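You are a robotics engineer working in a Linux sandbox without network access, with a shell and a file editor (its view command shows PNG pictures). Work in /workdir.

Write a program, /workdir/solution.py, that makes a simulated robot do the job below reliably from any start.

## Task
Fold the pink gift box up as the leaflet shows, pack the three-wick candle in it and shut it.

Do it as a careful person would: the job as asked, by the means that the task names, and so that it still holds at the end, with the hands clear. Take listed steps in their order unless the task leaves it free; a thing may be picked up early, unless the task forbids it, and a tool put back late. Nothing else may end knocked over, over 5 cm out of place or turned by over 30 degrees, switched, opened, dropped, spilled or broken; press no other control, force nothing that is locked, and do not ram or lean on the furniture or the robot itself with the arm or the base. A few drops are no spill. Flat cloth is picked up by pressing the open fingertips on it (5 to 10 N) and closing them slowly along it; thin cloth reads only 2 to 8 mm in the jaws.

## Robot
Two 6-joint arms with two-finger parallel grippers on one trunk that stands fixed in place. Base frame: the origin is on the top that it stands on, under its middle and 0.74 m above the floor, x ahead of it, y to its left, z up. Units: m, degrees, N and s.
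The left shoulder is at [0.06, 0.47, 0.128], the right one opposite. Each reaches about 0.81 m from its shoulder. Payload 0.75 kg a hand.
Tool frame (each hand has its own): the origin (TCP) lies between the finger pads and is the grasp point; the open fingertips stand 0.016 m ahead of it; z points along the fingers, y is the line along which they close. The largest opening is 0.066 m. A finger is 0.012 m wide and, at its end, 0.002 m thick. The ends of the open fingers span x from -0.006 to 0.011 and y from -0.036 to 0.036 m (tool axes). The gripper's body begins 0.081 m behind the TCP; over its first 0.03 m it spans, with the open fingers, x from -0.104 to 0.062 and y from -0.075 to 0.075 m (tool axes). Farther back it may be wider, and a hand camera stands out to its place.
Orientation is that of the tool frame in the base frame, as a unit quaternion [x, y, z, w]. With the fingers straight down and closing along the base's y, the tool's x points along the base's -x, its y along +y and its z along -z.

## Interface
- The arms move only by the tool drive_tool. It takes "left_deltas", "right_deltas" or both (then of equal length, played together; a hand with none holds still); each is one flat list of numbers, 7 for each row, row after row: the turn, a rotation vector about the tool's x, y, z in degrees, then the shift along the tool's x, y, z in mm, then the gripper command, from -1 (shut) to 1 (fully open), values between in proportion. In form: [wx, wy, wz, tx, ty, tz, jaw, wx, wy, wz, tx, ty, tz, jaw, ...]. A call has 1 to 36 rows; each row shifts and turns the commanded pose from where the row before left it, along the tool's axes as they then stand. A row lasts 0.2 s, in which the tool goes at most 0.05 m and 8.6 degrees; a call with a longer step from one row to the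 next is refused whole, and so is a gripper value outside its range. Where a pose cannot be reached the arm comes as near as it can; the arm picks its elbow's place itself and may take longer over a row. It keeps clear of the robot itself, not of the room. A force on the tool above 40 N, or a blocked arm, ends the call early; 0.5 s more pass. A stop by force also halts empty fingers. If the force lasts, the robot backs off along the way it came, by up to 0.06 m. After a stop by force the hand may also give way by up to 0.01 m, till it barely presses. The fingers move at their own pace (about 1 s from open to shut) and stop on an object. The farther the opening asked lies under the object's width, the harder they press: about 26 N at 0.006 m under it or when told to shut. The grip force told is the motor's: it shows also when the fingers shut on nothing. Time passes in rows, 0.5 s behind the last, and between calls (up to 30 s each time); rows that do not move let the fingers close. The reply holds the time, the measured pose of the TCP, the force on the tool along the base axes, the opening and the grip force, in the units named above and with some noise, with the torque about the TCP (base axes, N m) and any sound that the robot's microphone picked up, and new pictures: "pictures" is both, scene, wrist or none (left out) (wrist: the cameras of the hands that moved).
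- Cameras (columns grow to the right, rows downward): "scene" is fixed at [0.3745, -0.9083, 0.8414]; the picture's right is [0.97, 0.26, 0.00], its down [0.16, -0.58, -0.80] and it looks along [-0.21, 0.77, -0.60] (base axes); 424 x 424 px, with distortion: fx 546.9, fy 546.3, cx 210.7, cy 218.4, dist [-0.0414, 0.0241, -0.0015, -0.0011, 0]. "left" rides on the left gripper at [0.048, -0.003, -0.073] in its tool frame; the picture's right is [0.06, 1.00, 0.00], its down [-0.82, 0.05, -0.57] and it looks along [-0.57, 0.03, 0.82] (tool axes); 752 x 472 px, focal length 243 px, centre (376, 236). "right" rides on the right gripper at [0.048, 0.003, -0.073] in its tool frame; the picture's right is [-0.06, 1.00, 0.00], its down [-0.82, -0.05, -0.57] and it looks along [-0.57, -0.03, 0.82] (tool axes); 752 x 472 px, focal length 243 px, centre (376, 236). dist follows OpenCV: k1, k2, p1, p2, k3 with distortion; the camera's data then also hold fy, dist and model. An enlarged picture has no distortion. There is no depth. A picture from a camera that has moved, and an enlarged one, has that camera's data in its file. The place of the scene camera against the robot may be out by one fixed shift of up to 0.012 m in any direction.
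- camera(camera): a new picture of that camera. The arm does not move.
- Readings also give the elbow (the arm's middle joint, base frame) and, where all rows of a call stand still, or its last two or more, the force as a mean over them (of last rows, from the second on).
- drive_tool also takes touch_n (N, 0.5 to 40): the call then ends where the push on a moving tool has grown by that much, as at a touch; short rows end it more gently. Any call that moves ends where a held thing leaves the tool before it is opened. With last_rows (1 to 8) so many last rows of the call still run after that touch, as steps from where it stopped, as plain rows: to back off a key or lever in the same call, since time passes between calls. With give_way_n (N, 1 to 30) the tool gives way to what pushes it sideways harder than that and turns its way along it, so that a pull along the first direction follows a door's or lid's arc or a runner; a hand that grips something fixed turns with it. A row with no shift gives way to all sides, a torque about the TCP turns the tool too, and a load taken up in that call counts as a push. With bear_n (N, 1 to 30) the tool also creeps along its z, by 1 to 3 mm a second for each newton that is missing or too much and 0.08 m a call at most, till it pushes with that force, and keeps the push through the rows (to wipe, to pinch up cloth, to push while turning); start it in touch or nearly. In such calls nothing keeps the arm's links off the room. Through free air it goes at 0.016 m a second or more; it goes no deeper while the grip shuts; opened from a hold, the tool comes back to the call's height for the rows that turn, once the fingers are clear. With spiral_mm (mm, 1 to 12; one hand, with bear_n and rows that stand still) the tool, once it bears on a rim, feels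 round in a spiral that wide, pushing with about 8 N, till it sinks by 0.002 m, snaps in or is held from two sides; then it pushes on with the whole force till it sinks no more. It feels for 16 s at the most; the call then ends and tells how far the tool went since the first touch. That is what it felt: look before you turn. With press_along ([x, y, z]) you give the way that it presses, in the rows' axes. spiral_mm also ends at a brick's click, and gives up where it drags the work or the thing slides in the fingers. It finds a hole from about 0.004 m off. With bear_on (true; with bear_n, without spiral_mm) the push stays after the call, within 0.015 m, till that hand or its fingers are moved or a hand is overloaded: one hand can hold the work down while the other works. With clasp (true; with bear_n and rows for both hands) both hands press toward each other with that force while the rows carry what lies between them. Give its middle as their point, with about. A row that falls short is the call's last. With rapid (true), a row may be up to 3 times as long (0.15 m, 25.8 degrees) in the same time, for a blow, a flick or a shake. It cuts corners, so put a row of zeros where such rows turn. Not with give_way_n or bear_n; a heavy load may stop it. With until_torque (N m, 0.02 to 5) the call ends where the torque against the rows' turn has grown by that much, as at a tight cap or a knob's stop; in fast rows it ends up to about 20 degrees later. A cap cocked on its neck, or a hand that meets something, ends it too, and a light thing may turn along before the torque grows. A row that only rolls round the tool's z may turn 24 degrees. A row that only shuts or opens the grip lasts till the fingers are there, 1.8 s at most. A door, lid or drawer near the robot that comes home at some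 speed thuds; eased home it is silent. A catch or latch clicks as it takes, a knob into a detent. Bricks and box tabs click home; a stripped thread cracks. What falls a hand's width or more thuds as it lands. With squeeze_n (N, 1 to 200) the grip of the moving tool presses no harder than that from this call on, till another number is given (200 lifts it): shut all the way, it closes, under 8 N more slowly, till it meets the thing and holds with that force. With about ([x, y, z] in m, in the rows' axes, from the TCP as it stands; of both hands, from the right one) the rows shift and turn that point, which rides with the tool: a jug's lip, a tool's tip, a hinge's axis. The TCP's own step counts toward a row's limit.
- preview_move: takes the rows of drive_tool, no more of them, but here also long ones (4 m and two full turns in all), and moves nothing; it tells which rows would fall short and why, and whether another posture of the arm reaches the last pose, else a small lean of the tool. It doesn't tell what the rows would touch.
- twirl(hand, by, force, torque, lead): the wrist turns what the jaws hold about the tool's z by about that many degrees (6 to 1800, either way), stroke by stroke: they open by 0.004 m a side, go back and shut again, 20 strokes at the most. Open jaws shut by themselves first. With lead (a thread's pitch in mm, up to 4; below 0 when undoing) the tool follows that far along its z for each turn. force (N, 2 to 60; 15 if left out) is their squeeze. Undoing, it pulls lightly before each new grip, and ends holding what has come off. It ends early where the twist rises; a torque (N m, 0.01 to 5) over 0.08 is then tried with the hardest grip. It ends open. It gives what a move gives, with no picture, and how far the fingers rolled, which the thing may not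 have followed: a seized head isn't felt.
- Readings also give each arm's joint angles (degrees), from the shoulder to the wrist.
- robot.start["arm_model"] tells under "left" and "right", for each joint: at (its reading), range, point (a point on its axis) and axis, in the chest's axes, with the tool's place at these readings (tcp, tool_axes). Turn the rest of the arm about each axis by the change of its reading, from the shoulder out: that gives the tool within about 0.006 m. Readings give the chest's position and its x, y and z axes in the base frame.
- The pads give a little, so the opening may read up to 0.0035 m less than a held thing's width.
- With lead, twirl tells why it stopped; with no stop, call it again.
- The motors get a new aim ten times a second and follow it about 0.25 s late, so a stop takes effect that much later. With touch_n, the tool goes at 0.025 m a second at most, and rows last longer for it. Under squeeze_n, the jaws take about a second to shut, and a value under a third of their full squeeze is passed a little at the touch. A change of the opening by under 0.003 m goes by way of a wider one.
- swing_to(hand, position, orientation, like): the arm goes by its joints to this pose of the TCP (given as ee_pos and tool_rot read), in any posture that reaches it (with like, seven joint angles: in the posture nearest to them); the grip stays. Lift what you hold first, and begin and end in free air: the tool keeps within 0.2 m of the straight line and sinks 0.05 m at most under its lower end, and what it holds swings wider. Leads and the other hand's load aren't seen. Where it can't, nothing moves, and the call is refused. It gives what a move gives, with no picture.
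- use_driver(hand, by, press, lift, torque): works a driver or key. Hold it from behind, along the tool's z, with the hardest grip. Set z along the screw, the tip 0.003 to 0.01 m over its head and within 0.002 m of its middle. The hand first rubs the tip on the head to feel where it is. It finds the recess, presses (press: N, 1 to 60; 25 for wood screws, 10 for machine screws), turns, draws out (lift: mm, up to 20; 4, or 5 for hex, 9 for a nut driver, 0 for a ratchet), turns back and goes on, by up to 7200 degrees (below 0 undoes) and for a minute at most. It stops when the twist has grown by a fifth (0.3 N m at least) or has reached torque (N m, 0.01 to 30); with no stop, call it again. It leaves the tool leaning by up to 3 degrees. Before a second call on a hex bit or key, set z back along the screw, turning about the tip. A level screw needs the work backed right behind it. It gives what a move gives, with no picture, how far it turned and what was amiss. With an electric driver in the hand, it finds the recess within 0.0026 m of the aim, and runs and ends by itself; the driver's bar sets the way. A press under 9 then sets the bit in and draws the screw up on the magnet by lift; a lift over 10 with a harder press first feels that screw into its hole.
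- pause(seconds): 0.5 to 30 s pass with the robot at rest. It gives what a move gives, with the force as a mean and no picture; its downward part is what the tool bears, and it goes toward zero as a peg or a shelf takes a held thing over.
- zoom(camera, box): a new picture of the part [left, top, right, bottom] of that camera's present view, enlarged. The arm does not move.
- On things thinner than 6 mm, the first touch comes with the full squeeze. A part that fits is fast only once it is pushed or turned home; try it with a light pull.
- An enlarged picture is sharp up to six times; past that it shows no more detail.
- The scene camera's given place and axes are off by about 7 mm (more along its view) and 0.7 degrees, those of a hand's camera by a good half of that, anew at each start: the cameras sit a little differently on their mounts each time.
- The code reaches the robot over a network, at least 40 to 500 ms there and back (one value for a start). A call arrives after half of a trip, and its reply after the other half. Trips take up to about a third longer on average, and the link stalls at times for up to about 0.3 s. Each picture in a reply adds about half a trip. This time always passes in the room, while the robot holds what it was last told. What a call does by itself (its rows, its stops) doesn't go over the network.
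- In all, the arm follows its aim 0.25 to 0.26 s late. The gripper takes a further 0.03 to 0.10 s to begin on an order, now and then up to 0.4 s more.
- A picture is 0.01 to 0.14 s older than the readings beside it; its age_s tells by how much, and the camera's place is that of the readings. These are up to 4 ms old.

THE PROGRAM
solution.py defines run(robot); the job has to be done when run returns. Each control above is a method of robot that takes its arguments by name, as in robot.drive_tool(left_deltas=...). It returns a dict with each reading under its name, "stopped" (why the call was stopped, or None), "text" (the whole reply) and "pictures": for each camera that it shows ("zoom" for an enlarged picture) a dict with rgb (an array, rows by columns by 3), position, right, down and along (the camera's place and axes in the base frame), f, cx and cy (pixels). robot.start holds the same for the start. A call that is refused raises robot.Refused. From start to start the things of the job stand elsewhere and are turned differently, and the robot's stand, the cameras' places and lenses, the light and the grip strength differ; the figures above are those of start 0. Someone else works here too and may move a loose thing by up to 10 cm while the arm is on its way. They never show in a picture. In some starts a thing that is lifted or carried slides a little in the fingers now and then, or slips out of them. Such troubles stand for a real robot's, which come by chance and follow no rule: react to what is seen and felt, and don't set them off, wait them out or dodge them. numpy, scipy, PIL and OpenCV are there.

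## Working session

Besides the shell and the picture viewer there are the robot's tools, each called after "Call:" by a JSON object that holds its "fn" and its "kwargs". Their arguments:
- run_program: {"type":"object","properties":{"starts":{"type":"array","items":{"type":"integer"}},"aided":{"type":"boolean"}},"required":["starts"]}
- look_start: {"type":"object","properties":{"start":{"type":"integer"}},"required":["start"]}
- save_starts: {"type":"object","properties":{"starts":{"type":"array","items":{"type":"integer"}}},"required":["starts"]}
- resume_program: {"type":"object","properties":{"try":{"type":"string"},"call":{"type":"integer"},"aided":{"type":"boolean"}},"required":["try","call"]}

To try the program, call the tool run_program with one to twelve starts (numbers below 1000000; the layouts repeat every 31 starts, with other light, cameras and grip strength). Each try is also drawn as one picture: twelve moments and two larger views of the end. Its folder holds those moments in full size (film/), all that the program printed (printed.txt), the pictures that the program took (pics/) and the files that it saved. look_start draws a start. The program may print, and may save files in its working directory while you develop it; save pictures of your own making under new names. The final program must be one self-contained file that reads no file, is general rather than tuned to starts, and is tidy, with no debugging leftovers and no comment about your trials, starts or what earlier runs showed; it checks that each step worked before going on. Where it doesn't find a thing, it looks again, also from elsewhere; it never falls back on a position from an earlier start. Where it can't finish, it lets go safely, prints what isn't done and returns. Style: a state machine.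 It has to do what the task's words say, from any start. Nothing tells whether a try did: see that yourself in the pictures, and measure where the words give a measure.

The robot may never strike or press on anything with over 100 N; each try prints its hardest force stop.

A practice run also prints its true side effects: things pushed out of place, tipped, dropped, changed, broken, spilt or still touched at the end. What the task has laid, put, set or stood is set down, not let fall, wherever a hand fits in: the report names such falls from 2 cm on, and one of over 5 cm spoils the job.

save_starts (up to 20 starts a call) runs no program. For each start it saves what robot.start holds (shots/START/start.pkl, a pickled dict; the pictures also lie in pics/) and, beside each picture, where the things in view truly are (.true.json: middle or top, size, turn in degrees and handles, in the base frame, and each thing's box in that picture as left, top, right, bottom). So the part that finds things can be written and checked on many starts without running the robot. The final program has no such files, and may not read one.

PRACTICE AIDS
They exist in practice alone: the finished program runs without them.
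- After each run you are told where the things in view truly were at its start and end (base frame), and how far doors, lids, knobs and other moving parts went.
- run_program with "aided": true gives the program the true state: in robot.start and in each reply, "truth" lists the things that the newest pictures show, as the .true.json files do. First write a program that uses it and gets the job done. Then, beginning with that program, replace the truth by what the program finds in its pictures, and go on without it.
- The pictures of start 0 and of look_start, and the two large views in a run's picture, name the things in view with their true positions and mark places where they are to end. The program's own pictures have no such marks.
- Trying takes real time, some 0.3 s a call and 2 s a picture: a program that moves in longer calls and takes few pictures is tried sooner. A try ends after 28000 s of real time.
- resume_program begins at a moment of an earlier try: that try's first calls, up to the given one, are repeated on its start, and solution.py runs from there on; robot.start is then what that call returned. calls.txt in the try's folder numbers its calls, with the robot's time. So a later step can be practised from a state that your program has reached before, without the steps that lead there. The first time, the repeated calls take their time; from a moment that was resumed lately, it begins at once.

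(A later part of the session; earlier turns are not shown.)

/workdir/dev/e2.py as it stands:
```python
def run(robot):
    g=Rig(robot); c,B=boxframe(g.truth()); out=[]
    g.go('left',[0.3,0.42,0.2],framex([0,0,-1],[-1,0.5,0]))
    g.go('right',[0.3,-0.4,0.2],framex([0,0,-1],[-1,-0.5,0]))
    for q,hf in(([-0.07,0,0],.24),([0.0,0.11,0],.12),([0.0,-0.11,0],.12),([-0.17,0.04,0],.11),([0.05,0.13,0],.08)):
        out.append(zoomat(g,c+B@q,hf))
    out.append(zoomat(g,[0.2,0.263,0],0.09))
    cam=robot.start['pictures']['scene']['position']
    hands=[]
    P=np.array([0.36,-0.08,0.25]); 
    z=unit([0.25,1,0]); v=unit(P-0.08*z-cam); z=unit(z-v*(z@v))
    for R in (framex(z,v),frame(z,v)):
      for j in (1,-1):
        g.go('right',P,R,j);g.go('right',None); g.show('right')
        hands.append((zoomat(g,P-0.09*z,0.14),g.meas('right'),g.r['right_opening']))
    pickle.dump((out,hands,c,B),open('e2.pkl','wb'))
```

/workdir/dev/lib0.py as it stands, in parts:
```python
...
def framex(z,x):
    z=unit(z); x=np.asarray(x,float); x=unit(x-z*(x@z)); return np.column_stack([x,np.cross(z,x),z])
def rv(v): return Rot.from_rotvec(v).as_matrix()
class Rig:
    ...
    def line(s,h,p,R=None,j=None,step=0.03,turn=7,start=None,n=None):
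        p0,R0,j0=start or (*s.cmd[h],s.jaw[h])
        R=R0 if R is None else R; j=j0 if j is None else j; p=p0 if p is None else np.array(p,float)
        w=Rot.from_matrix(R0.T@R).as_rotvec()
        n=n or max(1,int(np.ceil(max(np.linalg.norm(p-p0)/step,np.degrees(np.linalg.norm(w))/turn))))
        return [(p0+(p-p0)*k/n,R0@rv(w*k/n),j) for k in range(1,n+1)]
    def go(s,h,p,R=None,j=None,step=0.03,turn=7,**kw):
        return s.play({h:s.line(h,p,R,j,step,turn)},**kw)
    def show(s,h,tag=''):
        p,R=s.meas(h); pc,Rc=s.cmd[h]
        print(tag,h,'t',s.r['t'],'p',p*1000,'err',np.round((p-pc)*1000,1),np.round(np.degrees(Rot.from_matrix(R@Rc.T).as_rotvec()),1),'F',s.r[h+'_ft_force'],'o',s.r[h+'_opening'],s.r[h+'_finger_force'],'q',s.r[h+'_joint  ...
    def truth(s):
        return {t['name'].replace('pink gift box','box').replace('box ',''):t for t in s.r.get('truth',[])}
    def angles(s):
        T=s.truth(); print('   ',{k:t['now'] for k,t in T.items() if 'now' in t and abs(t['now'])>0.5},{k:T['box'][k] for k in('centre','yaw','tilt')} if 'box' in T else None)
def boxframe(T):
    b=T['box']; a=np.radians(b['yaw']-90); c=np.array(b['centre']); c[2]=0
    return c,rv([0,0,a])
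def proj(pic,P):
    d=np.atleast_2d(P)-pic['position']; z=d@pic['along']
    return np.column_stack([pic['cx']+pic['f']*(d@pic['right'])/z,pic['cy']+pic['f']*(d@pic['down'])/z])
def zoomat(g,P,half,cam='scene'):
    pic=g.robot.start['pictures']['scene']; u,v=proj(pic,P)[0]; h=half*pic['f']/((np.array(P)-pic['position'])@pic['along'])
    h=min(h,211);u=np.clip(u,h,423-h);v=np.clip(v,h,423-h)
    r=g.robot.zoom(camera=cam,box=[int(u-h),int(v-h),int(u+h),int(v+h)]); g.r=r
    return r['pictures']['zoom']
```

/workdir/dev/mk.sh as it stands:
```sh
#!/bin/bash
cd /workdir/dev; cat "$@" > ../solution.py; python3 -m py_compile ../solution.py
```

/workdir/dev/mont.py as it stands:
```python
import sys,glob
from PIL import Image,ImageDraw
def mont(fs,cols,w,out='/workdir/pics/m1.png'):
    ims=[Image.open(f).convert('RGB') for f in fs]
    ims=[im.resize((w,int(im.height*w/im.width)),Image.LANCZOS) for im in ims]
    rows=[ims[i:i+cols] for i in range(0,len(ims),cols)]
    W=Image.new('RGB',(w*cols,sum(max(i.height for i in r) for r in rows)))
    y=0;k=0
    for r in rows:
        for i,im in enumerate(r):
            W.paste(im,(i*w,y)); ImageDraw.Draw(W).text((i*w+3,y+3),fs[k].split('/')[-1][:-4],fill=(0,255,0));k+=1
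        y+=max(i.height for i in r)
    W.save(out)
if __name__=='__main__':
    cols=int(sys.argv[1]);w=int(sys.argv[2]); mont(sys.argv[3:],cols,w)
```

Call:
{"fn": "run_program", "kwargs": {"starts": [4], "aided": true}}

```text
start 4: the program crashed; ended at 12 s after 11 calls; force stops 0; side effects: none; picture: runs/006_start4/film.png
truly, at the start (base frame, m): pink gift box middle [0.222, -0.018, 0.002], turned 64.0 degrees; three-wick candle middle [0.203, 0.263, 0.017], turned -61.0 degrees; pink gift box inside top [0.219, -0.017, 0.003], turned 64.0 degrees; pink gift box front wall middle [0.294, -0.053, 0.002], turned to 0.0 degrees (shut 90.0, open 0.0); pink gift box right front ear middle [0.341, 0.045, 0.002], turned to -0.0 degrees (shut 90.0, open 0.0); pink gift box left front ear middle [0.246, -0.151, 0.002], turned to -0.0 degrees (shut 90.0, open 0.0); pink gift box right outer wall middle [0.272, 0.085, 0.002], turned to -0.0 degrees (shut 90.0, open 0.0); pink gift box right wall top middle [0.285, 0.112, 0.002], turned to 0.0 degrees (shut 90.0, open 0.0); pink gift box right inner wall middle [0.298, 0.138, 0.002], turned to 0.0 degrees (shut 90.0, open 0.0); pink gift box left outer wall middle [0.172, -0.122, 0.002], turned to -0.0 degrees (shut 90.0, open 0.0); pink gift box back wall middle [0.15, 0.017, 0.002], turned to -0.0 degrees (shut 90.0, open 0.0); pink gift box right back ear middle [0.198, 0.114, 0.002], turned to 0.0 degrees (shut 90.0, open 0.0); pink gift box left wall top middle [0.159, -0.149, 0.002], turned to 0.0 degrees (shut 90.0, open 0.0); pink gift box left inner wall middle [0.146, -0.175, 0.002], turned to 0.0 degrees (shut 90.0, open 0.0); pink gift box left back ear middle [0.104, -0.081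, 0.002], turned to 0.0 degrees (shut 90.0, open 0.0); pink gift box lid middle [0.079, 0.051, 0.002], turned to -0.0 degrees (shut 90.0, open 0.0)
truly, at the end (base frame, m): pink gift box middle [0.222, -0.018, 0.002], turned 64.0 degrees; three-wick candle middle [0.203, 0.263, 0.017], turned -61.0 degrees; pink gift box inside top [0.219, -0.017, 0.003], turned 64.0 degrees; pink gift box front wall middle [0.294, -0.053, 0.002], turned to 0.0 degrees (shut 90.0, open 0.0); pink gift box left front ear middle [0.246, -0.151, 0.002], turned to -0.0 degrees (shut 90.0, open 0.0); pink gift box right front ear middle [0.341, 0.045, 0.002], turned to -0.0 degrees (shut 90.0, open 0.0); pink gift box left outer wall middle [0.172, -0.122, 0.002], turned to -0.0 degrees (shut 90.0, open 0.0); pink gift box right outer wall middle [0.272, 0.085, 0.002], turned to -0.0 degrees (shut 90.0, open 0.0); pink gift box left wall top middle [0.159, -0.149, 0.002], turned to 0.0 degrees (shut 90.0, open 0.0); pink gift box right wall top middle [0.285, 0.112, 0.002], turned to 0.0 degrees (shut 90.0, open 0.0); pink gift box right inner wall middle [0.298, 0.138, 0.002], turned to 0.0 degrees (shut 90.0, open 0.0); pink gift box left inner wall middle [0.146, -0.175, 0.002], turned to 0.0 degrees (shut 90.0, open 0.0); pink gift box back wall middle [0.15, 0.017, 0.002], turned to -0.0 degrees (shut 90.0, open 0.0); pink gift box left back ear middle [0.104, -0.081, 0.002], turned to 0.0 degrees (shut 90.0, open 0.0); pink gift box right back ear middle [0.198, 0.114, 0.002], turned to 0.0 degrees (shut 90.0, open 0.0); pink gift box right lid wing middle [0.12, 0.138, 0.002], turned to 0.0 degrees (shut 90.0, open 0.0)
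truly, parts that move: pink gift box front wall turns from 90 (shut) to 0 (open) degrees: 0 at the start, 0 to 0 on the way, 0 at the end; pink gift box right front ear turns from 90 (shut) to 0 (open) degrees: -0 at the start, -0 to -0 on the way, -0 at the end; pink gift box left front ear turns from 90 (shut) to 0 (open) degrees: -0 at the start, -0 to -0 on the way, -0 at the end; pink gift box right outer wall turns from 90 (shut) to 0 (open) degrees: -0 at the start, -0 to -0 on the way, -0 at the end; pink gift box right wall top turns from 90 (shut) to 0 (open) degrees: 0 at the start, 0 to 0 on the way, 0 at the end; pink gift box right inner wall turns from 90 (shut) to 0 (open) degrees: 0 at the start, 0 to 0 on the way, 0 at the end; pink gift box left outer wall turns from 90 (shut) to 0 (open) degrees: -0 at the start, -0 to -0 on the way, -0 at the end; pink gift box back wall turns from 90 (shut) to 0 (open) degrees: -0 at the start, -0 to -0 on the way, -0 at the end
 right t 11.8 p [358.8 -84.6 254.4] err [-1.2 -4.6  4.4] [ 0.2 -0.1 -0.5] F [-8.3, -5.5, -0.2] o 0.0659 0.0 q [38.1, -1.1, 0.0, 120.6, 114.8, 41.0, -130.6]
Traceback (most recent call last):
  File "solution.py", line 78, in run
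    hands.append((zoomat(g,P-0.09*z,0.14),g.meas('right'),g.r['right_opening']))
                                          ~~~~~~^^^^^^^^^
  File "solution.py", line 16, in meas
    def meas(s,h): return np.array(s.r[h+'_ee_pos']),Rot.from_quat(s.r[h+'_tool_rot']).as_matrix()
                                   ~~~^^^^^^^^^^^^^
KeyError: 'right_ee_pos'
```

```bash
cd /workdir/dev; sed -i 's/int(v+h)\]); g.r=r/int(v+h)]); g.r={**g.r,**r}/' lib0.py; ./mk.sh lib0.py e2.py
```

```text
(no output)
```

Call:
{"fn": "resume_program", "kwargs": {"try": "runs/006_start4", "call": 0, "aided": true}}

```text
refused: call: 1 to 11 in that try
```

Call:
{"fn": "resume_program", "kwargs": {"try": "runs/006_start4", "call": 1, "aided": true}}

```text
start 4: the program crashed; ended at 6 s after 2 calls; force stops 0; side effects: none; picture: runs/007_start4/film.png
truly, at the start (base frame, m): pink gift box middle [0.222, -0.018, 0.002], turned 64.0 degrees; three-wick candle middle [0.203, 0.263, 0.017], turned -61.0 degrees; pink gift box inside top [0.219, -0.017, 0.003], turned 64.0 degrees; pink gift box front wall middle [0.294, -0.053, 0.002], turned to 0.0 degrees (shut 90.0, open 0.0); pink gift box right front ear middle [0.341, 0.045, 0.002], turned to -0.0 degrees (shut 90.0, open 0.0); pink gift box left front ear middle [0.246, -0.151, 0.002], turned to -0.0 degrees (shut 90.0, open 0.0); pink gift box right outer wall middle [0.272, 0.085, 0.002], turned to -0.0 degrees (shut 90.0, open 0.0); pink gift box right wall top middle [0.285, 0.112, 0.002], turned to 0.0 degrees (shut 90.0, open 0.0); pink gift box right inner wall middle [0.298, 0.138, 0.002], turned to 0.0 degrees (shut 90.0, open 0.0); pink gift box left outer wall middle [0.172, -0.122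, 0.002], turned to -0.0 degrees (shut 90.0, open 0.0); pink gift box back wall middle [0.15, 0.017, 0.002], turned to -0.0 degrees (shut 90.0, open 0.0); pink gift box right back ear middle [0.198, 0.114, 0.002], turned to 0.0 degrees (shut 90.0, open 0.0); pink gift box left wall top middle [0.159, -0.149, 0.002], turned to 0.0 degrees (shut 90.0, open 0.0); pink gift box left inner wall middle [0.146, -0.175, 0.002], turned to 0.0 degrees (shut 90.0, open 0.0); pink gift box left back ear middle [0.104, -0.081, 0.002], turned to 0.0 degrees (shut 90.0, open 0.0); pink gift box lid middle [0.079, 0.051, 0.002], turned to -0.0 degrees (shut 90.0, open 0.0)
truly, at the end (base frame, m): pink gift box middle [0.222, -0.018, 0.002], turned 64.0 degrees; three-wick candle middle [0.203, 0.263, 0.017], turned -61.0 degrees; pink gift box inside top [0.219, -0.017, 0.003], turned 64.0 degrees; pink gift box left front ear middle [0.246, -0.151, 0.002], turned to -0.0 degrees (shut 90.0, open 0.0); pink gift box left inner wall middle [0.146, -0.175, 0.002], turned to 0.0 degrees (shut 90.0, open 0.0); pink gift box right inner wall middle [0.298, 0.138, 0.002], turned to 0.0 degrees (shut 90.0, open 0.0); pink gift box left wall top middle [0.159, -0.149, 0.002], turned to 0.0 degrees (shut 90.0, open 0.0); pink gift box left outer wall middle [0.172, -0.122, 0.002], turned to -0.0 degrees (shut 90.0, open 0.0); pink gift box right wall top middle [0.285, 0.112, 0.002], turned to 0.0 degrees (shut 90.0, open 0.0); pink gift box right back ear middle [0.198, 0.114, 0.002], turned to 0.0 degrees (shut 90.0, open 0.0); pink gift box right lid wing middle [0.12, 0.138, 0.002], turned to 0.0 degrees (shut 90.0, open 0.0); pink gift box right outer wall middle [0.272, 0.085, 0.002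], turned to -0.0 degrees (shut 90.0, open 0.0); pink gift box front wall middle [0.294, -0.053, 0.002], turned to 0.0 degrees (shut 90.0, open 0.0); pink gift box left back ear middle [0.104, -0.081, 0.002], turned to 0.0 degrees (shut 90.0, open 0.0); pink gift box right front ear middle [0.341, 0.045, 0.002], turned to -0.0 degrees (shut 90.0, open 0.0)
truly, parts that move: pink gift box front wall turns from 90 (shut) to 0 (open) degrees: 0 at the start, 0 to 0 on the way, 0 at the end; pink gift box right front ear turns from 90 (shut) to 0 (open) degrees: -0 at the start, -0 to -0 on the way, -0 at the end; pink gift box left front ear turns from 90 (shut) to 0 (open) degrees: -0 at the start, -0 to -0 on the way, -0 at the end; pink gift box right outer wall turns from 90 (shut) to 0 (open) degrees: -0 at the start, -0 to -0 on the way, -0 at the end; pink gift box right wall top turns from 90 (shut) to 0 (open) degrees: 0 at the start, 0 to 0 on the way, 0 at the end; pink gift box right inner wall turns from 90 (shut) to 0 (open) degrees: 0 at the start, 0 to 0 on the way, 0 at the end; pink gift box left outer wall turns from 90 (shut) to 0 (open) degrees: -0 at the start, -0 to -0 on the way, -0 at the end; pink gift box back wall turns from 90 (shut) to 0 (open) degrees: -0 at the start, -0 to -0 on the way, -0 at the end
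Traceback (most recent call last):
  File "solution.py", line 69, in run
    out.append(zoomat(g,c+B@q,hf))
               ~~~~~~^^^^^^^^^^^^
  File "solution.py", line 60, in zoomat
    pic=g.robot.start['pictures']['scene']; u,v=proj(pic,P)[0]; h=half*pic['f']/((np.array(P)-pic['position'])@pic['along'])
        ~~~~~~~~~~~~~~~~~~~~~~~~~^^^^^^^^^
KeyError: 'scene'
```

```bash
cd /workdir/dev; python3 - <<'EOF'
s=open('lib0.py').read()
s=s.replace("pic=g.robot.start['pictures']['scene']; u,v","""if not hasattr(g,'scene'): g.scene=g.robot.start['pictures'].get('scene') or g.robot.camera(camera='scene')['pictures']['scene']
    pic=g.scene; u,v""")
open('lib0.py','w').write(s)
EOF
./mk.sh lib0.py e2.py
```

```text
(no output)
```

Call:
{"fn": "run_program", "kwargs": {"starts": [4], "aided": true}}

```text
start 4: the program ran to its end; ended at 22 s after 20 calls; force stops 0; side effects: none; picture: runs/008_start4/film.png
truly, at the start (base frame, m): pink gift box middle [0.222, -0.018, 0.002], turned 64.0 degrees; three-wick candle middle [0.203, 0.263, 0.017], turned -61.0 degrees; pink gift box inside top [0.219, -0.017, 0.003], turned 64.0 degrees; pink gift box front wall middle [0.294, -0.053, 0.002], turned to 0.0 degrees (shut 90.0, open 0.0); pink gift box right front ear middle [0.341, 0.045, 0.002], turned to -0.0 degrees (shut 90.0, open 0.0); pink gift box left front ear middle [0.246, -0.151, 0.002], turned to -0.0 degrees (shut 90.0, open 0.0); pink gift box right outer wall middle [0.272, 0.085, 0.002], turned to -0.0 degrees (shut 90.0, open 0.0); pink gift box right wall top middle [0.285, 0.112, 0.002], turned to 0.0 degrees (shut 90.0, open 0.0); pink gift box right inner wall middle [0.298, 0.138, 0.002], turned to 0.0 degrees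 (shut 90.0, open 0.0); pink gift box left outer wall middle [0.172, -0.122, 0.002], turned to -0.0 degrees (shut 90.0, open 0.0); pink gift box back wall middle [0.15, 0.017, 0.002], turned to -0.0 degrees (shut 90.0, open 0.0); pink gift box right back ear middle [0.198, 0.114, 0.002], turned to 0.0 degrees (shut 90.0, open 0.0); pink gift box left wall top middle [0.159, -0.149, 0.002], turned to 0.0 degrees (shut 90.0, open 0.0); pink gift box left inner wall middle [0.146, -0.175, 0.002], turned to 0.0 degrees (shut 90.0, open 0.0); pink gift box left back ear middle [0.104, -0.081, 0.002], turned to 0.0 degrees (shut 90.0, open 0.0); pink gift box lid middle [0.079, 0.051, 0.002], turned to -0.0 degrees (shut 90.0, open 0.0)
truly, at the end (base frame, m): pink gift box middle [0.222, -0.018, 0.002], turned 64.0 degrees; three-wick candle middle [0.203, 0.263, 0.017], turned -61.0 degrees; pink gift box inside top [0.219, -0.017, 0.003], turned 64.0 degrees; pink gift box front wall middle [0.294, -0.053, 0.002], turned to 0.0 degrees (shut 90.0, open 0.0); pink gift box left front ear middle [0.246, -0.151, 0.002], turned to -0.0 degrees (shut 90.0, open 0.0); pink gift box right front ear middle [0.341, 0.045, 0.002], turned to -0.0 degrees (shut 90.0, open 0.0); pink gift box left outer wall middle [0.172, -0.122, 0.002], turned to -0.0 degrees (shut 90.0, open 0.0); pink gift box right outer wall middle [0.272, 0.085, 0.002], turned to -0.0 degrees (shut 90.0, open 0.0); pink gift box left wall top middle [0.159, -0.149, 0.002], turned to 0.0 degrees (shut 90.0, open 0.0); pink gift box right wall top middle [0.285, 0.112, 0.002], turned to 0.0 degrees (shut 90.0, open 0.0); pink gift box right inner wall middle [0.298, 0.138, 0.002], turned to 0.0 degrees (shut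 90.0, open 0.0); pink gift box left inner wall middle [0.146, -0.175, 0.002], turned to 0.0 degrees (shut 90.0, open 0.0); pink gift box back wall middle [0.15, 0.017, 0.002], turned to -0.0 degrees (shut 90.0, open 0.0); pink gift box left back ear middle [0.104, -0.081, 0.002], turned to 0.0 degrees (shut 90.0, open 0.0); pink gift box right back ear middle [0.198, 0.114, 0.002], turned to 0.0 degrees (shut 90.0, open 0.0); pink gift box right lid wing middle [0.12, 0.138, 0.002], turned to 0.0 degrees (shut 90.0, open 0.0)
truly, parts that move: pink gift box front wall turns from 90 (shut) to 0 (open) degrees: 0 at the start, 0 to 0 on the way, 0 at the end; pink gift box right front ear turns from 90 (shut) to 0 (open) degrees: -0 at the start, -0 to -0 on the way, -0 at the end; pink gift box left front ear turns from 90 (shut) to 0 (open) degrees: -0 at the start, -0 to -0 on the way, -0 at the end; pink gift box right outer wall turns from 90 (shut) to 0 (open) degrees: -0 at the start, -0 to -0 on the way, -0 at the end; pink gift box right wall top turns from 90 (shut) to 0 (open) degrees: 0 at the start, 0 to 0 on the way, 0 at the end; pink gift box right inner wall turns from 90 (shut) to 0 (open) degrees: 0 at the start, 0 to 0 on the way, 0 at the end; pink gift box left outer wall turns from 90 (shut) to 0 (open) degrees: -0 at the start, -0 to -0 on the way, -0 at the end; pink gift box back wall turns from 90 (shut) to 0 (open) degrees: -0 at the start, -0 to -0 on the way, -0 at the end
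 right t 11.7 p [358.7 -84.5 254.5] err [-1.3 -4.5  4.5] [ 0.3  0.  -0.6] F [-7.6, -5.5, -0.1] o 0.0659 0.0 q [38.2, -1.1, 0.0, 120.7, 115.1, 41.0, -130.7]
 right t 14.7 p [358.4 -83.7 255.4] err [-1.6 -3.7  5.4] [ 0.7 -0.2 -0.4] F [-5.8, -5.2, 1.3] o 0.0 26.1 q [38.2, -1.0, 0.0, 120.6, 115.3, 41.3, -131.0]
 right t 18.6 p [358.1 -82.7 254.1] err [-1.9 -2.7  4.1] [11.2 43.1 -5.9] F [-8.0, -4.5, -0.7] o 0.0658 0.0 q [38.2, -0.8, 0.0, 120.3, 114.2, 41.3, -175.3]
 right t 21.6 p [358.7 -82.6 255.1] err [-1.3 -2.6  5.1] [11.4 42.9 -6. ] F [-4.6, -3.3, 1.4] o 0.0 26.0 q [38.1, -0.7, 0.0, 120.2, 114.3, 41.3, -175.4]
```

```bash
cd /workdir; ls runs/008_start4; python3 dev/mont.py 4 424 runs/008_start4/pics/*zoom.png
```

```text
calls.txt
e2.pkl
film
film.png
pics
printed.txt
solution.py
```

View /workdir/pics/m1.png

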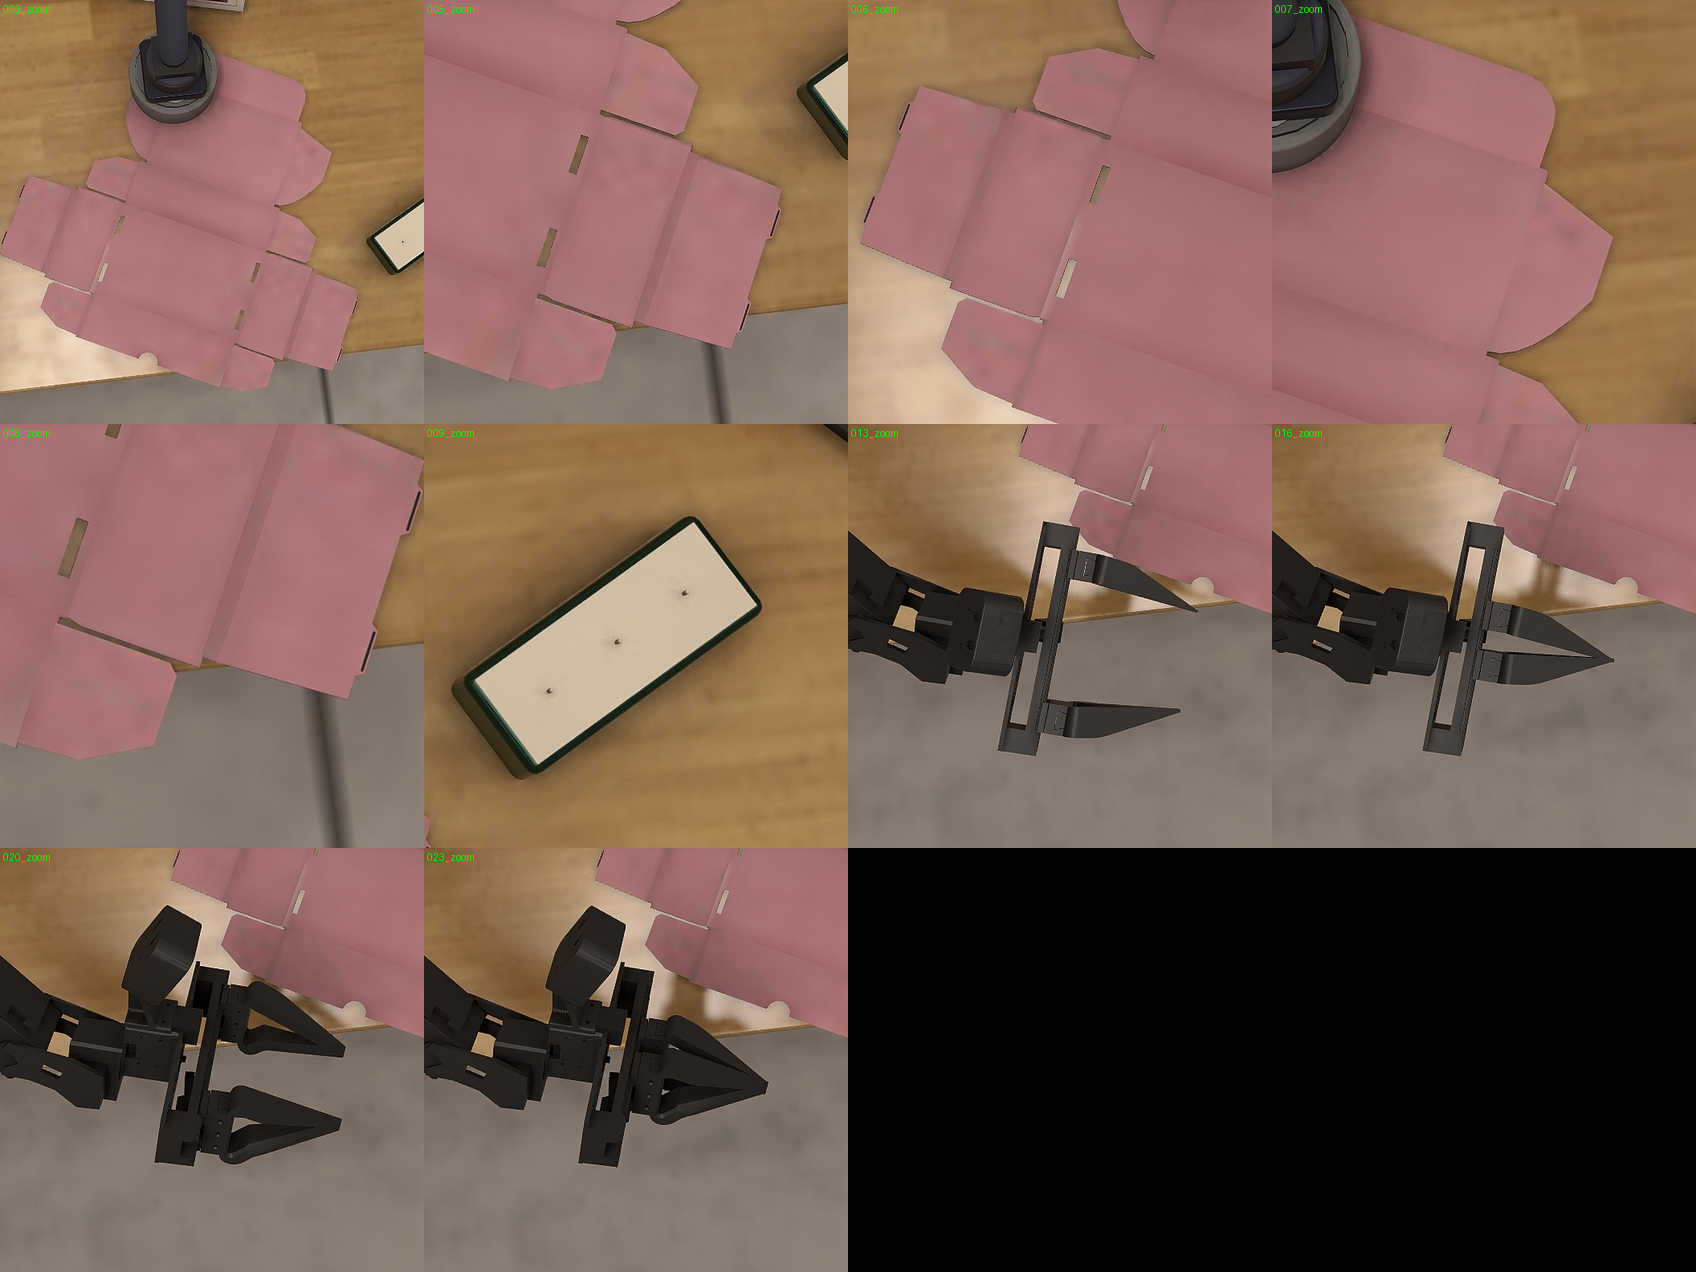

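```bash
cd /workdir/dev; cat > rect.py <<'EOF'
exec(open('lib0.py').read())
out,hands,c,B=pickle.load(open('../runs/008_start4/e2.pkl','rb'))
S=4
def rect(pic,O,ex,ey,xr,yr,S):
    xs=np.arange(xr[0],xr[1],1/S);ys=np.arange(yr[0],yr[1],1/S)
    X,Y=np.meshgrid(xs,ys);P=O+(X[...,None]*ex+Y[...,None]*ey)/1000
    uv=proj(pic,P.reshape(-1,3)).reshape(*X.shape,2).astype(np.float32)
    im=cv2.remap(pic['rgb'],uv[...,0]-.5,uv[...,1]-.5,cv2.INTER_CUBIC)
    ok=(uv.min(-1)>1)&(uv.max(-1)<423)
    return im,ok
def grid(im,xr,yr,S,st=10):
    im=im.copy();ov=im.copy()
    for x in range(int(np.ceil(xr[0]/st))*st,xr[1],st):
        cv2.line(ov,(int((x-xr[0])*S),0),(int((x-xr[0])*S),im.shape[0]),(255,255,255),1)
    for y in range(int(np.ceil(yr[0]/st))*st,yr[1],st):
        cv2.line(ov,(0,int((y-yr[0])*S)),(im.shape[1],int((y-yr[0])*S)),(255,255,255),1)
    im=cv2.addWeighted(im,.75,ov,.25,0)
    for x in range(int(np.ceil(xr[0]/20))*20,xr[1],20): cv2.putText(im,str(x),(int((x-xr[0])*S)-12,12),0,.4,(0,255,255),1)
    for y in range(int(np.ceil(yr[0]/20))*20,yr[1],20): cv2.putText(im,str(y),(0,int((y-yr[0])*S)+4),0,.4,(0,255,255),1)
    return im
if __name__=='__main__':
  xr=(-275,125);yr=(-20,215)
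  W=None
  for p in [out[0],out[3],out[1],out[4]]:
    im,ok=rect(p,c+[0,0,.003],B[:,0],B[:,1],xr,yr,S)
    if W is None: W=im
    W[ok]=im[ok]
  cv2.imwrite('../pics/m1.png',grid(W,xr,yr,S)[...,::-1])
  ims=[]
  for k in (0,1):
    pic,(p,R),o=hands[k]; xr=(-130,30);yr=(-85,85)
    im,ok=rect(pic,p,R[:,2],R[:,1],xr,yr,S); ims.append(grid(cv2.convertScaleAbs(im,alpha=1.8),xr,yr,S))
  cv2.imwrite('../pics/m2.png',np.hstack(ims)[...,::-1])
EOF
python3 rect.py
```

```text
(no output)
```

View /workdir/pics/m1.png

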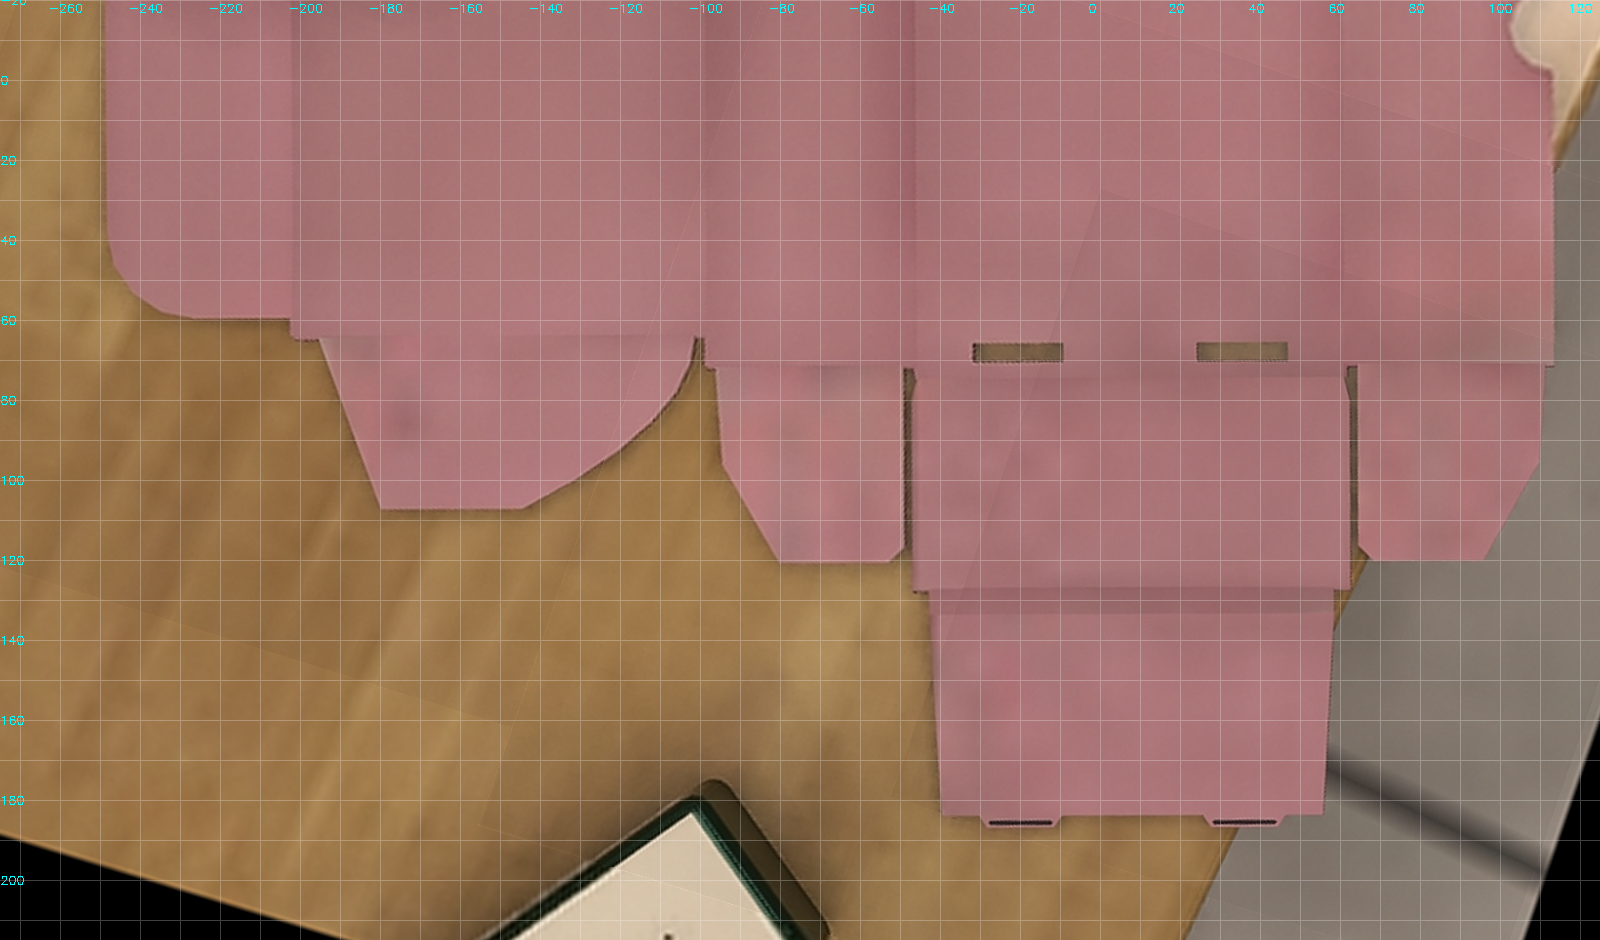

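View /workdir/pics/m2.png

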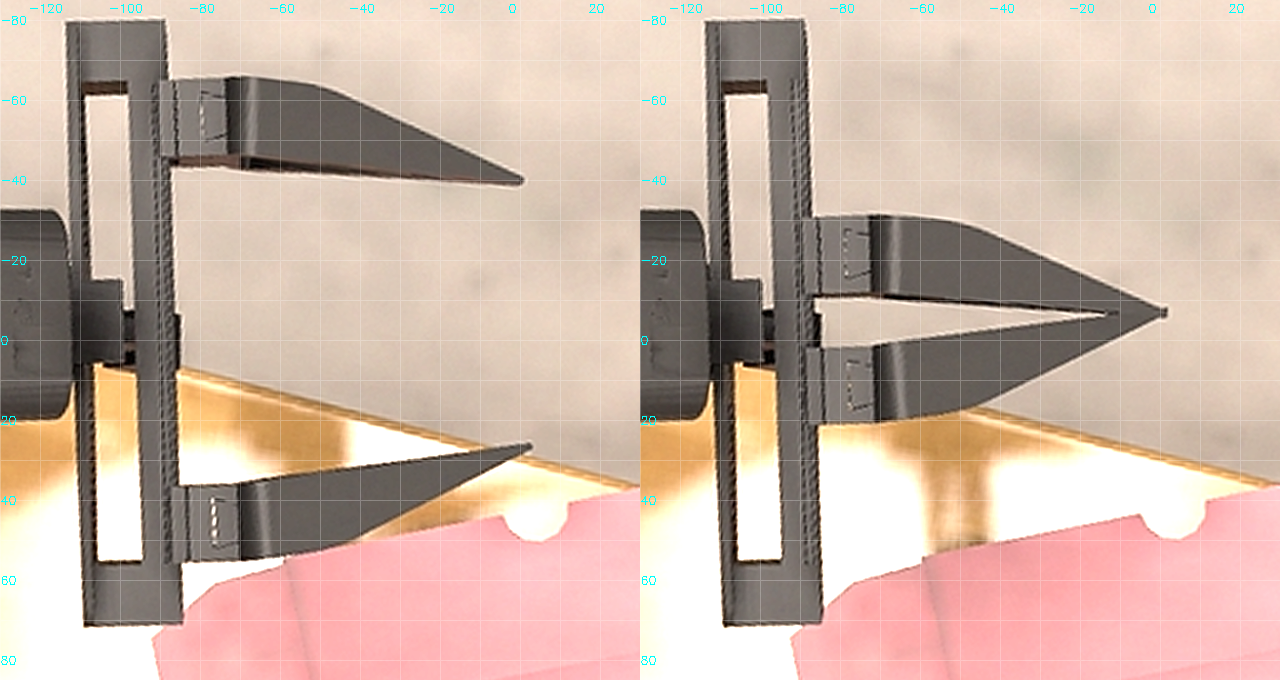

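```bash
cd /workdir/dev
cat >> lib0.py <<'EOF'
def Rx(a): return rv([a,0,0])
def Ry(a): return rv([0,a,0])
def Rz(a): return rv([0,0,a])
TOOL=np.array([[0,0,1.],[0,1,0],[-1,0,0]])
SH={'left':np.array([.06,.47,.128]),'right':np.array([.06,-.47,.128])}
def fk(h,q):
    R=Rz(q[0])@Ry(q[1]); e=SH[h]+R@[.06,0,.3]; R=R@Ry(q[2]-np.pi/2); w=e+R@[.3,0,0]
    R=R@Rx(q[3])@Ry(q[4])@Rx(q[5]); return w+R@[.2,0,0],R@TOOL,e,w
def canon(h,a):
    s=-1 if h=='left' else 1
    return np.radians([s*a[0],a[1],a[3],s*a[4],a[5],s*a[6]])
LO=np.radians([-175,-104,2,-175,-105,-175]);HI=np.radians([175,70,178,175,126,175])
def ik(h,p,R,flip=False):
    w=p-.2*R[:,2]-SH[h]; hd=np.arctan2(w[1],w[0]); r=np.hypot(w[0],w[1]); d=np.hypot(r,w[2]); L=np.hypot(.06,.3); a0=np.arctan2(.06,.3)
    if d>L+.3: return None
    sh=np.arctan2(r,w[2])-np.arccos((L*L+d*d-.09)/(2*L*d))-a0
    el=np.pi-np.arccos((L*L+.09-d*d)/(2*L*.3))+a0
    M=(Rz(hd)@Ry(sh+el-np.pi/2)).T@R@TOOL.T
    s=-1 if flip else 1
    pt=s*np.arccos(np.clip(M[0,0],-1,1)); r1=np.arctan2(s*M[1,0],-s*M[2,0]); r2=np.arctan2(s*M[0,1],s*M[0,2])
    return np.array([hd,sh,el,r1,pt,r2])
EOF
cat > t.py <<'EOF'
exec(open('lib0.py').read())
for i in (0,1,5):
  s=pickle.load(open(f'../shots/{i}/start.pkl','rb'))
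  for h in('left','right'):
    q=canon(h,s[h+'_joint angles']); p,R,e,w=fk(h,q); R0=Rot.from_quat(s[h+'_tool_rot']).as_matrix()
    print(p-s[h+'_ee_pos'],np.degrees(Rot.from_matrix(R@R0.T).as_rotvec()),np.degrees(ik(h,np.array(s[h+'_ee_pos']),R0)-q))
for x in([0,1,0],[0,-1,0]):
  for h in('left','right'):
    print(h,x,np.degrees(ik(h,np.array([.33,0,.02]),framex([-.866,0,-.5],x))))
EOF
python3 t.py
```

```text
[-0.0003 -0.0005 -0.0004] [-0.0284  0.1746 -0.1029] [ 0.021  -0.0839  0.0252  0.1219 -0.0688 -0.0783]
[ 0.0007 -0.0001 -0.0004] [-0.0457  0.0635 -0.0148] [ 0.0821 -0.1512  0.1705 -0.0247 -0.0934  0.0632]
[ 0.0002 -0.0003 -0.0002] [ 0.032   0.0297 -0.1157] [ 0.0575 -0.0803  0.028  -0.015   0.0109 -0.0605]
[ 0.0005 -0.0001 -0.0003] [-0.0111 -0.0726 -0.0142] [ 0.0243  0.0905 -0.2309  0.0731  0.171   0.039 ]
[ 0.0003  0.0001 -0.0002] [ 0.0449 -0.0471 -0.0001] [ 0.0168 -0.0219 -0.0152 -0.0548  0.0771 -0.0024]
[ 0.0002  0.0001 -0.0006] [0.0146 0.227  0.0228] [-0.0003 -0.1972  0.1113 -0.0144 -0.141   0.0241]AttributeError: 'NoneType' object has no attribute 'degrees'

The above exception was the direct cause of the following exception:

Traceback (most recent call last):
  File "/workdir/dev/t.py", line 9, in <module>
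    print(h,x,np.degrees(ik(h,np.array([.33,0,.02]),framex([-.866,0,-.5],x))))
              ~~~~~~~~~~^^^^^^^^^^^^^^^^^^^^^^^^^^^^^^^^^^^^^^^^^^^^^^^^^^^^^
TypeError: loop of ufunc does not support argument 0 of type NoneType which has no callable degrees method
```

```bash
cd /workdir/dev; cat > e3.py <<'EOF'
def tcp_for(R,tip,off): return np.asarray(tip)-R@np.asarray(off)
def run(robot):
    g=Rig(robot); c,B=boxframe(g.truth()); U,V,W=B.T
    P=lambda u,v,w: c+B@[u/1000,v/1000,w/1000]
    s45=np.radians(45)
    Rh=framex(V*np.sin(s45)-W*np.cos(s45),-W)
    off=[.005,0,.016]
    g.go('left',[.3,.3,.2])
    g.go('right',tcp_for(Rh,P(0,-60,60),off),Rh,-1); g.show('right')
    g.go('right',tcp_for(Rh,P(0,-60,20),off)); g.show('right')
    for z in (10,5,0,-5,-10):
        g.go('right',tcp_for(Rh,P(0,-60,z),off)); g.show('right',z)
    # left: spatula from the front-left at front wall corner
    th=np.radians(32); a=np.radians(40); d=-(U*np.cos(a)+V*np.sin(a))
    z=d*np.cos(th)-W*np.sin(th)
    R=framex(z,np.cross(W,d)); 
    for sx in(1,-1): print(np.degrees(ik('left',P(110,50,20),framex(z,sx*np.cross(W,d)))))
    R=framex(z,-np.cross(W,d)) if abs(ik('left',P(110,50,20),R)[5])>abs(ik('left',P(110,50,20),framex(z,-np.cross(W,d)))[5]) else R
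    sy=-np.sign(R[2,1]); off=[.005,sy*.034,.016]
    g.go('left',tcp_for(R,P(125,50,80),off),R,1); g.show('left')
    g.go('left',tcp_for(R,P(118,50,20),off),pictures='wrist'); g.show('left')
    for z in (10,5,0,-4,-8):
        g.go('left',tcp_for(R,P(118,50,z),off)); g.show('left',z)
    robot.camera(camera='left'); zoomat(g,P(90,50,20),.08)
    for u in (110,102,94,86):
        g.go('left',tcp_for(R,P(u,50,-8),off),step=.004); g.show('left',u); g.angles()
    robot.camera(camera='left'); zoomat(g,P(90,50,20),.08); g.angles()
EOF
./mk.sh lib0.py e3.py
```

```text
(no output)
```

Call:
{"fn": "run_program", "kwargs": {"starts": [29], "aided": true}}

```text
start 29: the program ran to its end; ended at 28 s after 23 calls; force stops 0; side effects: gift mailer is still touched; gift mailer front is still touched; picture: runs/009_start29/film.png
truly, at the start (base frame, m): pink gift box middle [0.222, -0.014, 0.002], turned 89.0 degrees; three-wick candle middle [0.108, 0.269, 0.017], turned 28.0 degrees; pink gift box inside top [0.218, -0.014, 0.003], turned 89.0 degrees; pink gift box left front ear middle [0.3, -0.123, 0.002], turned to -0.0 degrees (shut 90.0, open 0.0); pink gift box front wall middle [0.302, -0.014, 0.002], turned to 0.0 degrees (shut 90.0, open 0.0); pink gift box left outer wall middle [0.22, -0.129, 0.002], turned to -0.0 degrees (shut 90.0, open 0.0); pink gift box left wall top middle [0.22, -0.158, 0.002], turned to 0.0 degrees (shut 90.0, open 0.0); pink gift box right front ear middle [0.302, 0.094, 0.002], turned to -0.0 degrees (shut 90.0, open 0.0); pink gift box left inner wall middle [0.22, -0.188, 0.002], turned to 0.0 degrees (shut 90.0, open 0.0); pink gift box left back ear middle [0.141, -0.121, 0.002], turned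 to 0.0 degrees (shut 90.0, open 0.0); pink gift box right outer wall middle [0.223, 0.101, 0.002], turned to -0.0 degrees (shut 90.0, open 0.0); pink gift box back wall middle [0.141, -0.013, 0.002], turned to -0.0 degrees (shut 90.0, open 0.0); pink gift box right inner wall middle [0.223, 0.161, 0.002], turned to 0.0 degrees (shut 90.0, open 0.0); pink gift box right wall top middle [0.223, 0.131, 0.002], turned to 0.0 degrees (shut 90.0, open 0.0); pink gift box right back ear middle [0.143, 0.096, 0.002], turned to 0.0 degrees (shut 90.0, open 0.0); pink gift box left lid wing middle [0.06, -0.108, 0.002], turned to 0.0 degrees (shut 90.0, open 0.0)
truly, at the end (base frame, m): pink gift box middle [0.217, -0.014, 0.002], turned 92.0 degrees; three-wick candle middle [0.108, 0.269, 0.017], turned 28.0 degrees; pink gift box inside top [0.213, -0.014, 0.003], turned 92.0 degrees; pink gift box left outer wall middle [0.221, -0.129, 0.002], turned to 0.0 degrees (shut 90.0, open 0.0); pink gift box front wall middle [0.297, -0.012, 0.002], turned to 0.0 degrees (shut 90.0, open 0.0); pink gift box right front ear middle [0.293, 0.097, 0.002], turned to 0.0 degrees (shut 90.0, open 0.0); pink gift box left wall top middle [0.222, -0.159, 0.002], turned to -0.0 degrees (shut 90.0, open 0.0); pink gift box left front ear middle [0.3, -0.12, 0.002], turned to 0.0 degrees (shut 90.0, open 0.0); pink gift box left back ear middle [0.141, -0.125, 0.002], turned to 0.0 degrees (shut 90.0, open 0.0); pink gift box back wall middle [0.137, -0.017, 0.002], turned to 0.0 degrees (shut 90.0, open 0.0); pink gift box left inner wall middle [0.223, -0.188, 0.002], turned to -0.0 degrees (shut 90.0, open 0.0); pink gift box right outer wall middle [0.214, 0.101, 0.002], turned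 to 0.0 degrees (shut 90.0, open 0.0); pink gift box right wall top middle [0.213, 0.131, 0.002], turned to -0.0 degrees (shut 90.0, open 0.0); pink gift box left lid wing middle [0.06, -0.115, 0.002], turned to 0.0 degrees (shut 90.0, open 0.0); pink gift box right inner wall middle [0.212, 0.16, 0.002], turned to -0.0 degrees (shut 90.0, open 0.0); pink gift box lid middle [0.058, -0.019, 0.002], turned to -0.0 degrees (shut 90.0, open 0.0)
truly, parts that move: pink gift box left front ear turns from 90 (shut) to 0 (open) degrees: -0 at the start, -0 to -0 on the way, 0 at the end; pink gift box front wall turns from 90 (shut) to 0 (open) degrees: 0 at the start, 0 to 0 on the way, 0 at the end; pink gift box left outer wall turns from 90 (shut) to 0 (open) degrees: -0 at the start, -0 to -0 on the way, 0 at the end; pink gift box left wall top turns from 90 (shut) to 0 (open) degrees: 0 at the start, 0 to 0 on the way, -0 at the end; pink gift box right front ear turns from 90 (shut) to 0 (open) degrees: -0 at the start, -0 to -0 on the way, 0 at the end; pink gift box left inner wall turns from 90 (shut) to 0 (open) degrees: 0 at the start, 0 to 0 on the way, -0 at the end; pink gift box left back ear turns from 90 (shut) to 0 (open) degrees: 0 at the start, 0 to 0 on the way, 0 at the end; pink gift box right outer wall turns from 90 (shut) to 0 (open) degrees: -0 at the start, -0 to -0 on the way, 0 at the end
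9  0.1] F [0.1, 2.6, 4.4] o 0.0001 24.1 q [57.2, 12.3, 0.0, 132.8, 106.4, 22.6, -131.7]
-5 right t 10.5 p [223.9 -79.5  20.6] err [ 3.1  2.3 10.8] [ 1.4 -1.1  0. ] F [-0.3, 1.2, 7.8] o 0.0001 23.8 q [57.2, 12.9, 0.0, 133.0, 109.3, 23.1, -134.7]
-10 right t 11.4 p [224.3 -77.6  20.6] err [ 3.5  4.2 15.8] [ 2.1 -1.  -0.1] F [-0.9, -1.6, 12.0] o 0.0001 24.0 q [57.2, 13.3, 0.0, 133.1, 111.4, 23.7, -136.7]
[ -39.1277   48.6599   72.4772  -56.7654   82.8377 -147.5874]
[-39.1277  48.6599  72.4772 -56.7654  82.8377  32.4126]
 left t 14.6 p [350.   31.8 119.3] err [2.5 4.7 2. ] [ 0.7 -0.3  0.5] F [-14.5, 12.0, -0.4] o 0.066 0.1 q [38.3, 42.5, 0.0, 63.3, 55.4, 91.6, -19.6]
 left t 16.0 p [345.1  28.5  63.2] err [4.6 1.3 5.9] [ 0.1 -0.6 -0. ] F [3.7, -2.9, 3.7] o 0.066 0.0 q [38.9, 46.6, 0.0, 66.9, 55.6, 86.9, -26.5]
10 left t 17.1 p [344.   27.4  54.1] err [3.5 0.2 6.8] [ 0.1 -0.7  0. ] F [4.3, -2.3, 3.9] o 0.066 0.0 q [39.0, 47.4, 0.0, 67.3, 55.8, 86.0, -27.5]
5 left t 18.1 p [343.7  27.   48.7] err [ 3.2 -0.2  6.4] [ 0.2 -0.7 -0.1] F [4.2, -1.4, 3.9] o 0.066 0.1 q [39.1, 48.0, 0.0, 67.4, 55.8, 85.7, -27.9]
0 left t 19.1 p [342.4  27.3  43.5] err [1.9 0.1 6.2] [ 0.  -0.6 -0.1] F [4.6, -2.3, 3.7] o 0.066 0.1 q [39.1, 48.3, 0.0, 67.9, 55.9, 85.2, -28.6]
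-4 left t 20.0 p [341.8  27.9  37.2] err [1.3 0.7 3.9] [ 0.4 -0.2 -0.1] F [-5.9, 5.8, 3.1] o 0.066 0.1 q [39.2, 49.0, 0.0, 68.0, 55.9, 85.1, -28.7]
-8 left t 21.0 p [341.7  28.1  33.3] err [1.2 0.9 4. ] [ 0.4 -0.1 -0.1] F [-7.7, 7.2, 3.4] o 0.066 0.1 q [39.2, 49.4, 0.0, 68.0, 56.0, 84.9, -29.0]
110 left t 23.0 p [339.2  28.   28.3] err [ 6.7  0.6 -1. ] [0.1 0.2 0.4] F [17.8, -9.8, 3.0] o 0.0655 0.0 q [39.2, 49.3, 0.0, 69.4, 56.7, 83.9, -30.1]
    {} {'centre': [0.222, -0.014, 0.002], 'yaw': 89.0, 'tilt': 0}
102 left t 24.2 p [335.5  29.7  28.2] err [11.   2.2 -1.1] [-0.2 -0.2  1. ] F [19.4, -8.2, 2.7] o 0.0656 0.2 q [39.3, 48.2, 0.0, 71.8, 57.2, 82.6, -31.2]
    {} {'centre': [0.222, -0.014, 0.002], 'yaw': 89.0, 'tilt': 0}
94 left t 25.4 p [329.   30.8  28.1] err [12.5  3.1 -1.2] [-0.1 -0.1  1.2] F [19.0, -7.1, 1.9] o 0.0655 0.0 q [39.6, 47.0, 0.0, 74.1, 57.6, 81.6, -31.8]
    {} {'centre': [0.222, -0.014, 0.002], 'yaw': 89.0, 'tilt': 0}
86 left t 26.7 p [321.1  31.2  28.1] err [12.6  3.4 -1.2] [-0.1 -0.2  1.2] F [19.6, -9.5, 0.6] o 0.0655 0.0 q [40.2, 45.9, 0.0, 76.4, 57.9, 80.5, -32.5]
    {} {'centre': [0.217, -0.014, 0.002], 'yaw': 92.0, 'tilt': 0}
    {} {'centre': [0.217, -0.014, 0.002], 'yaw': 92.0, 'tilt': 0}
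```

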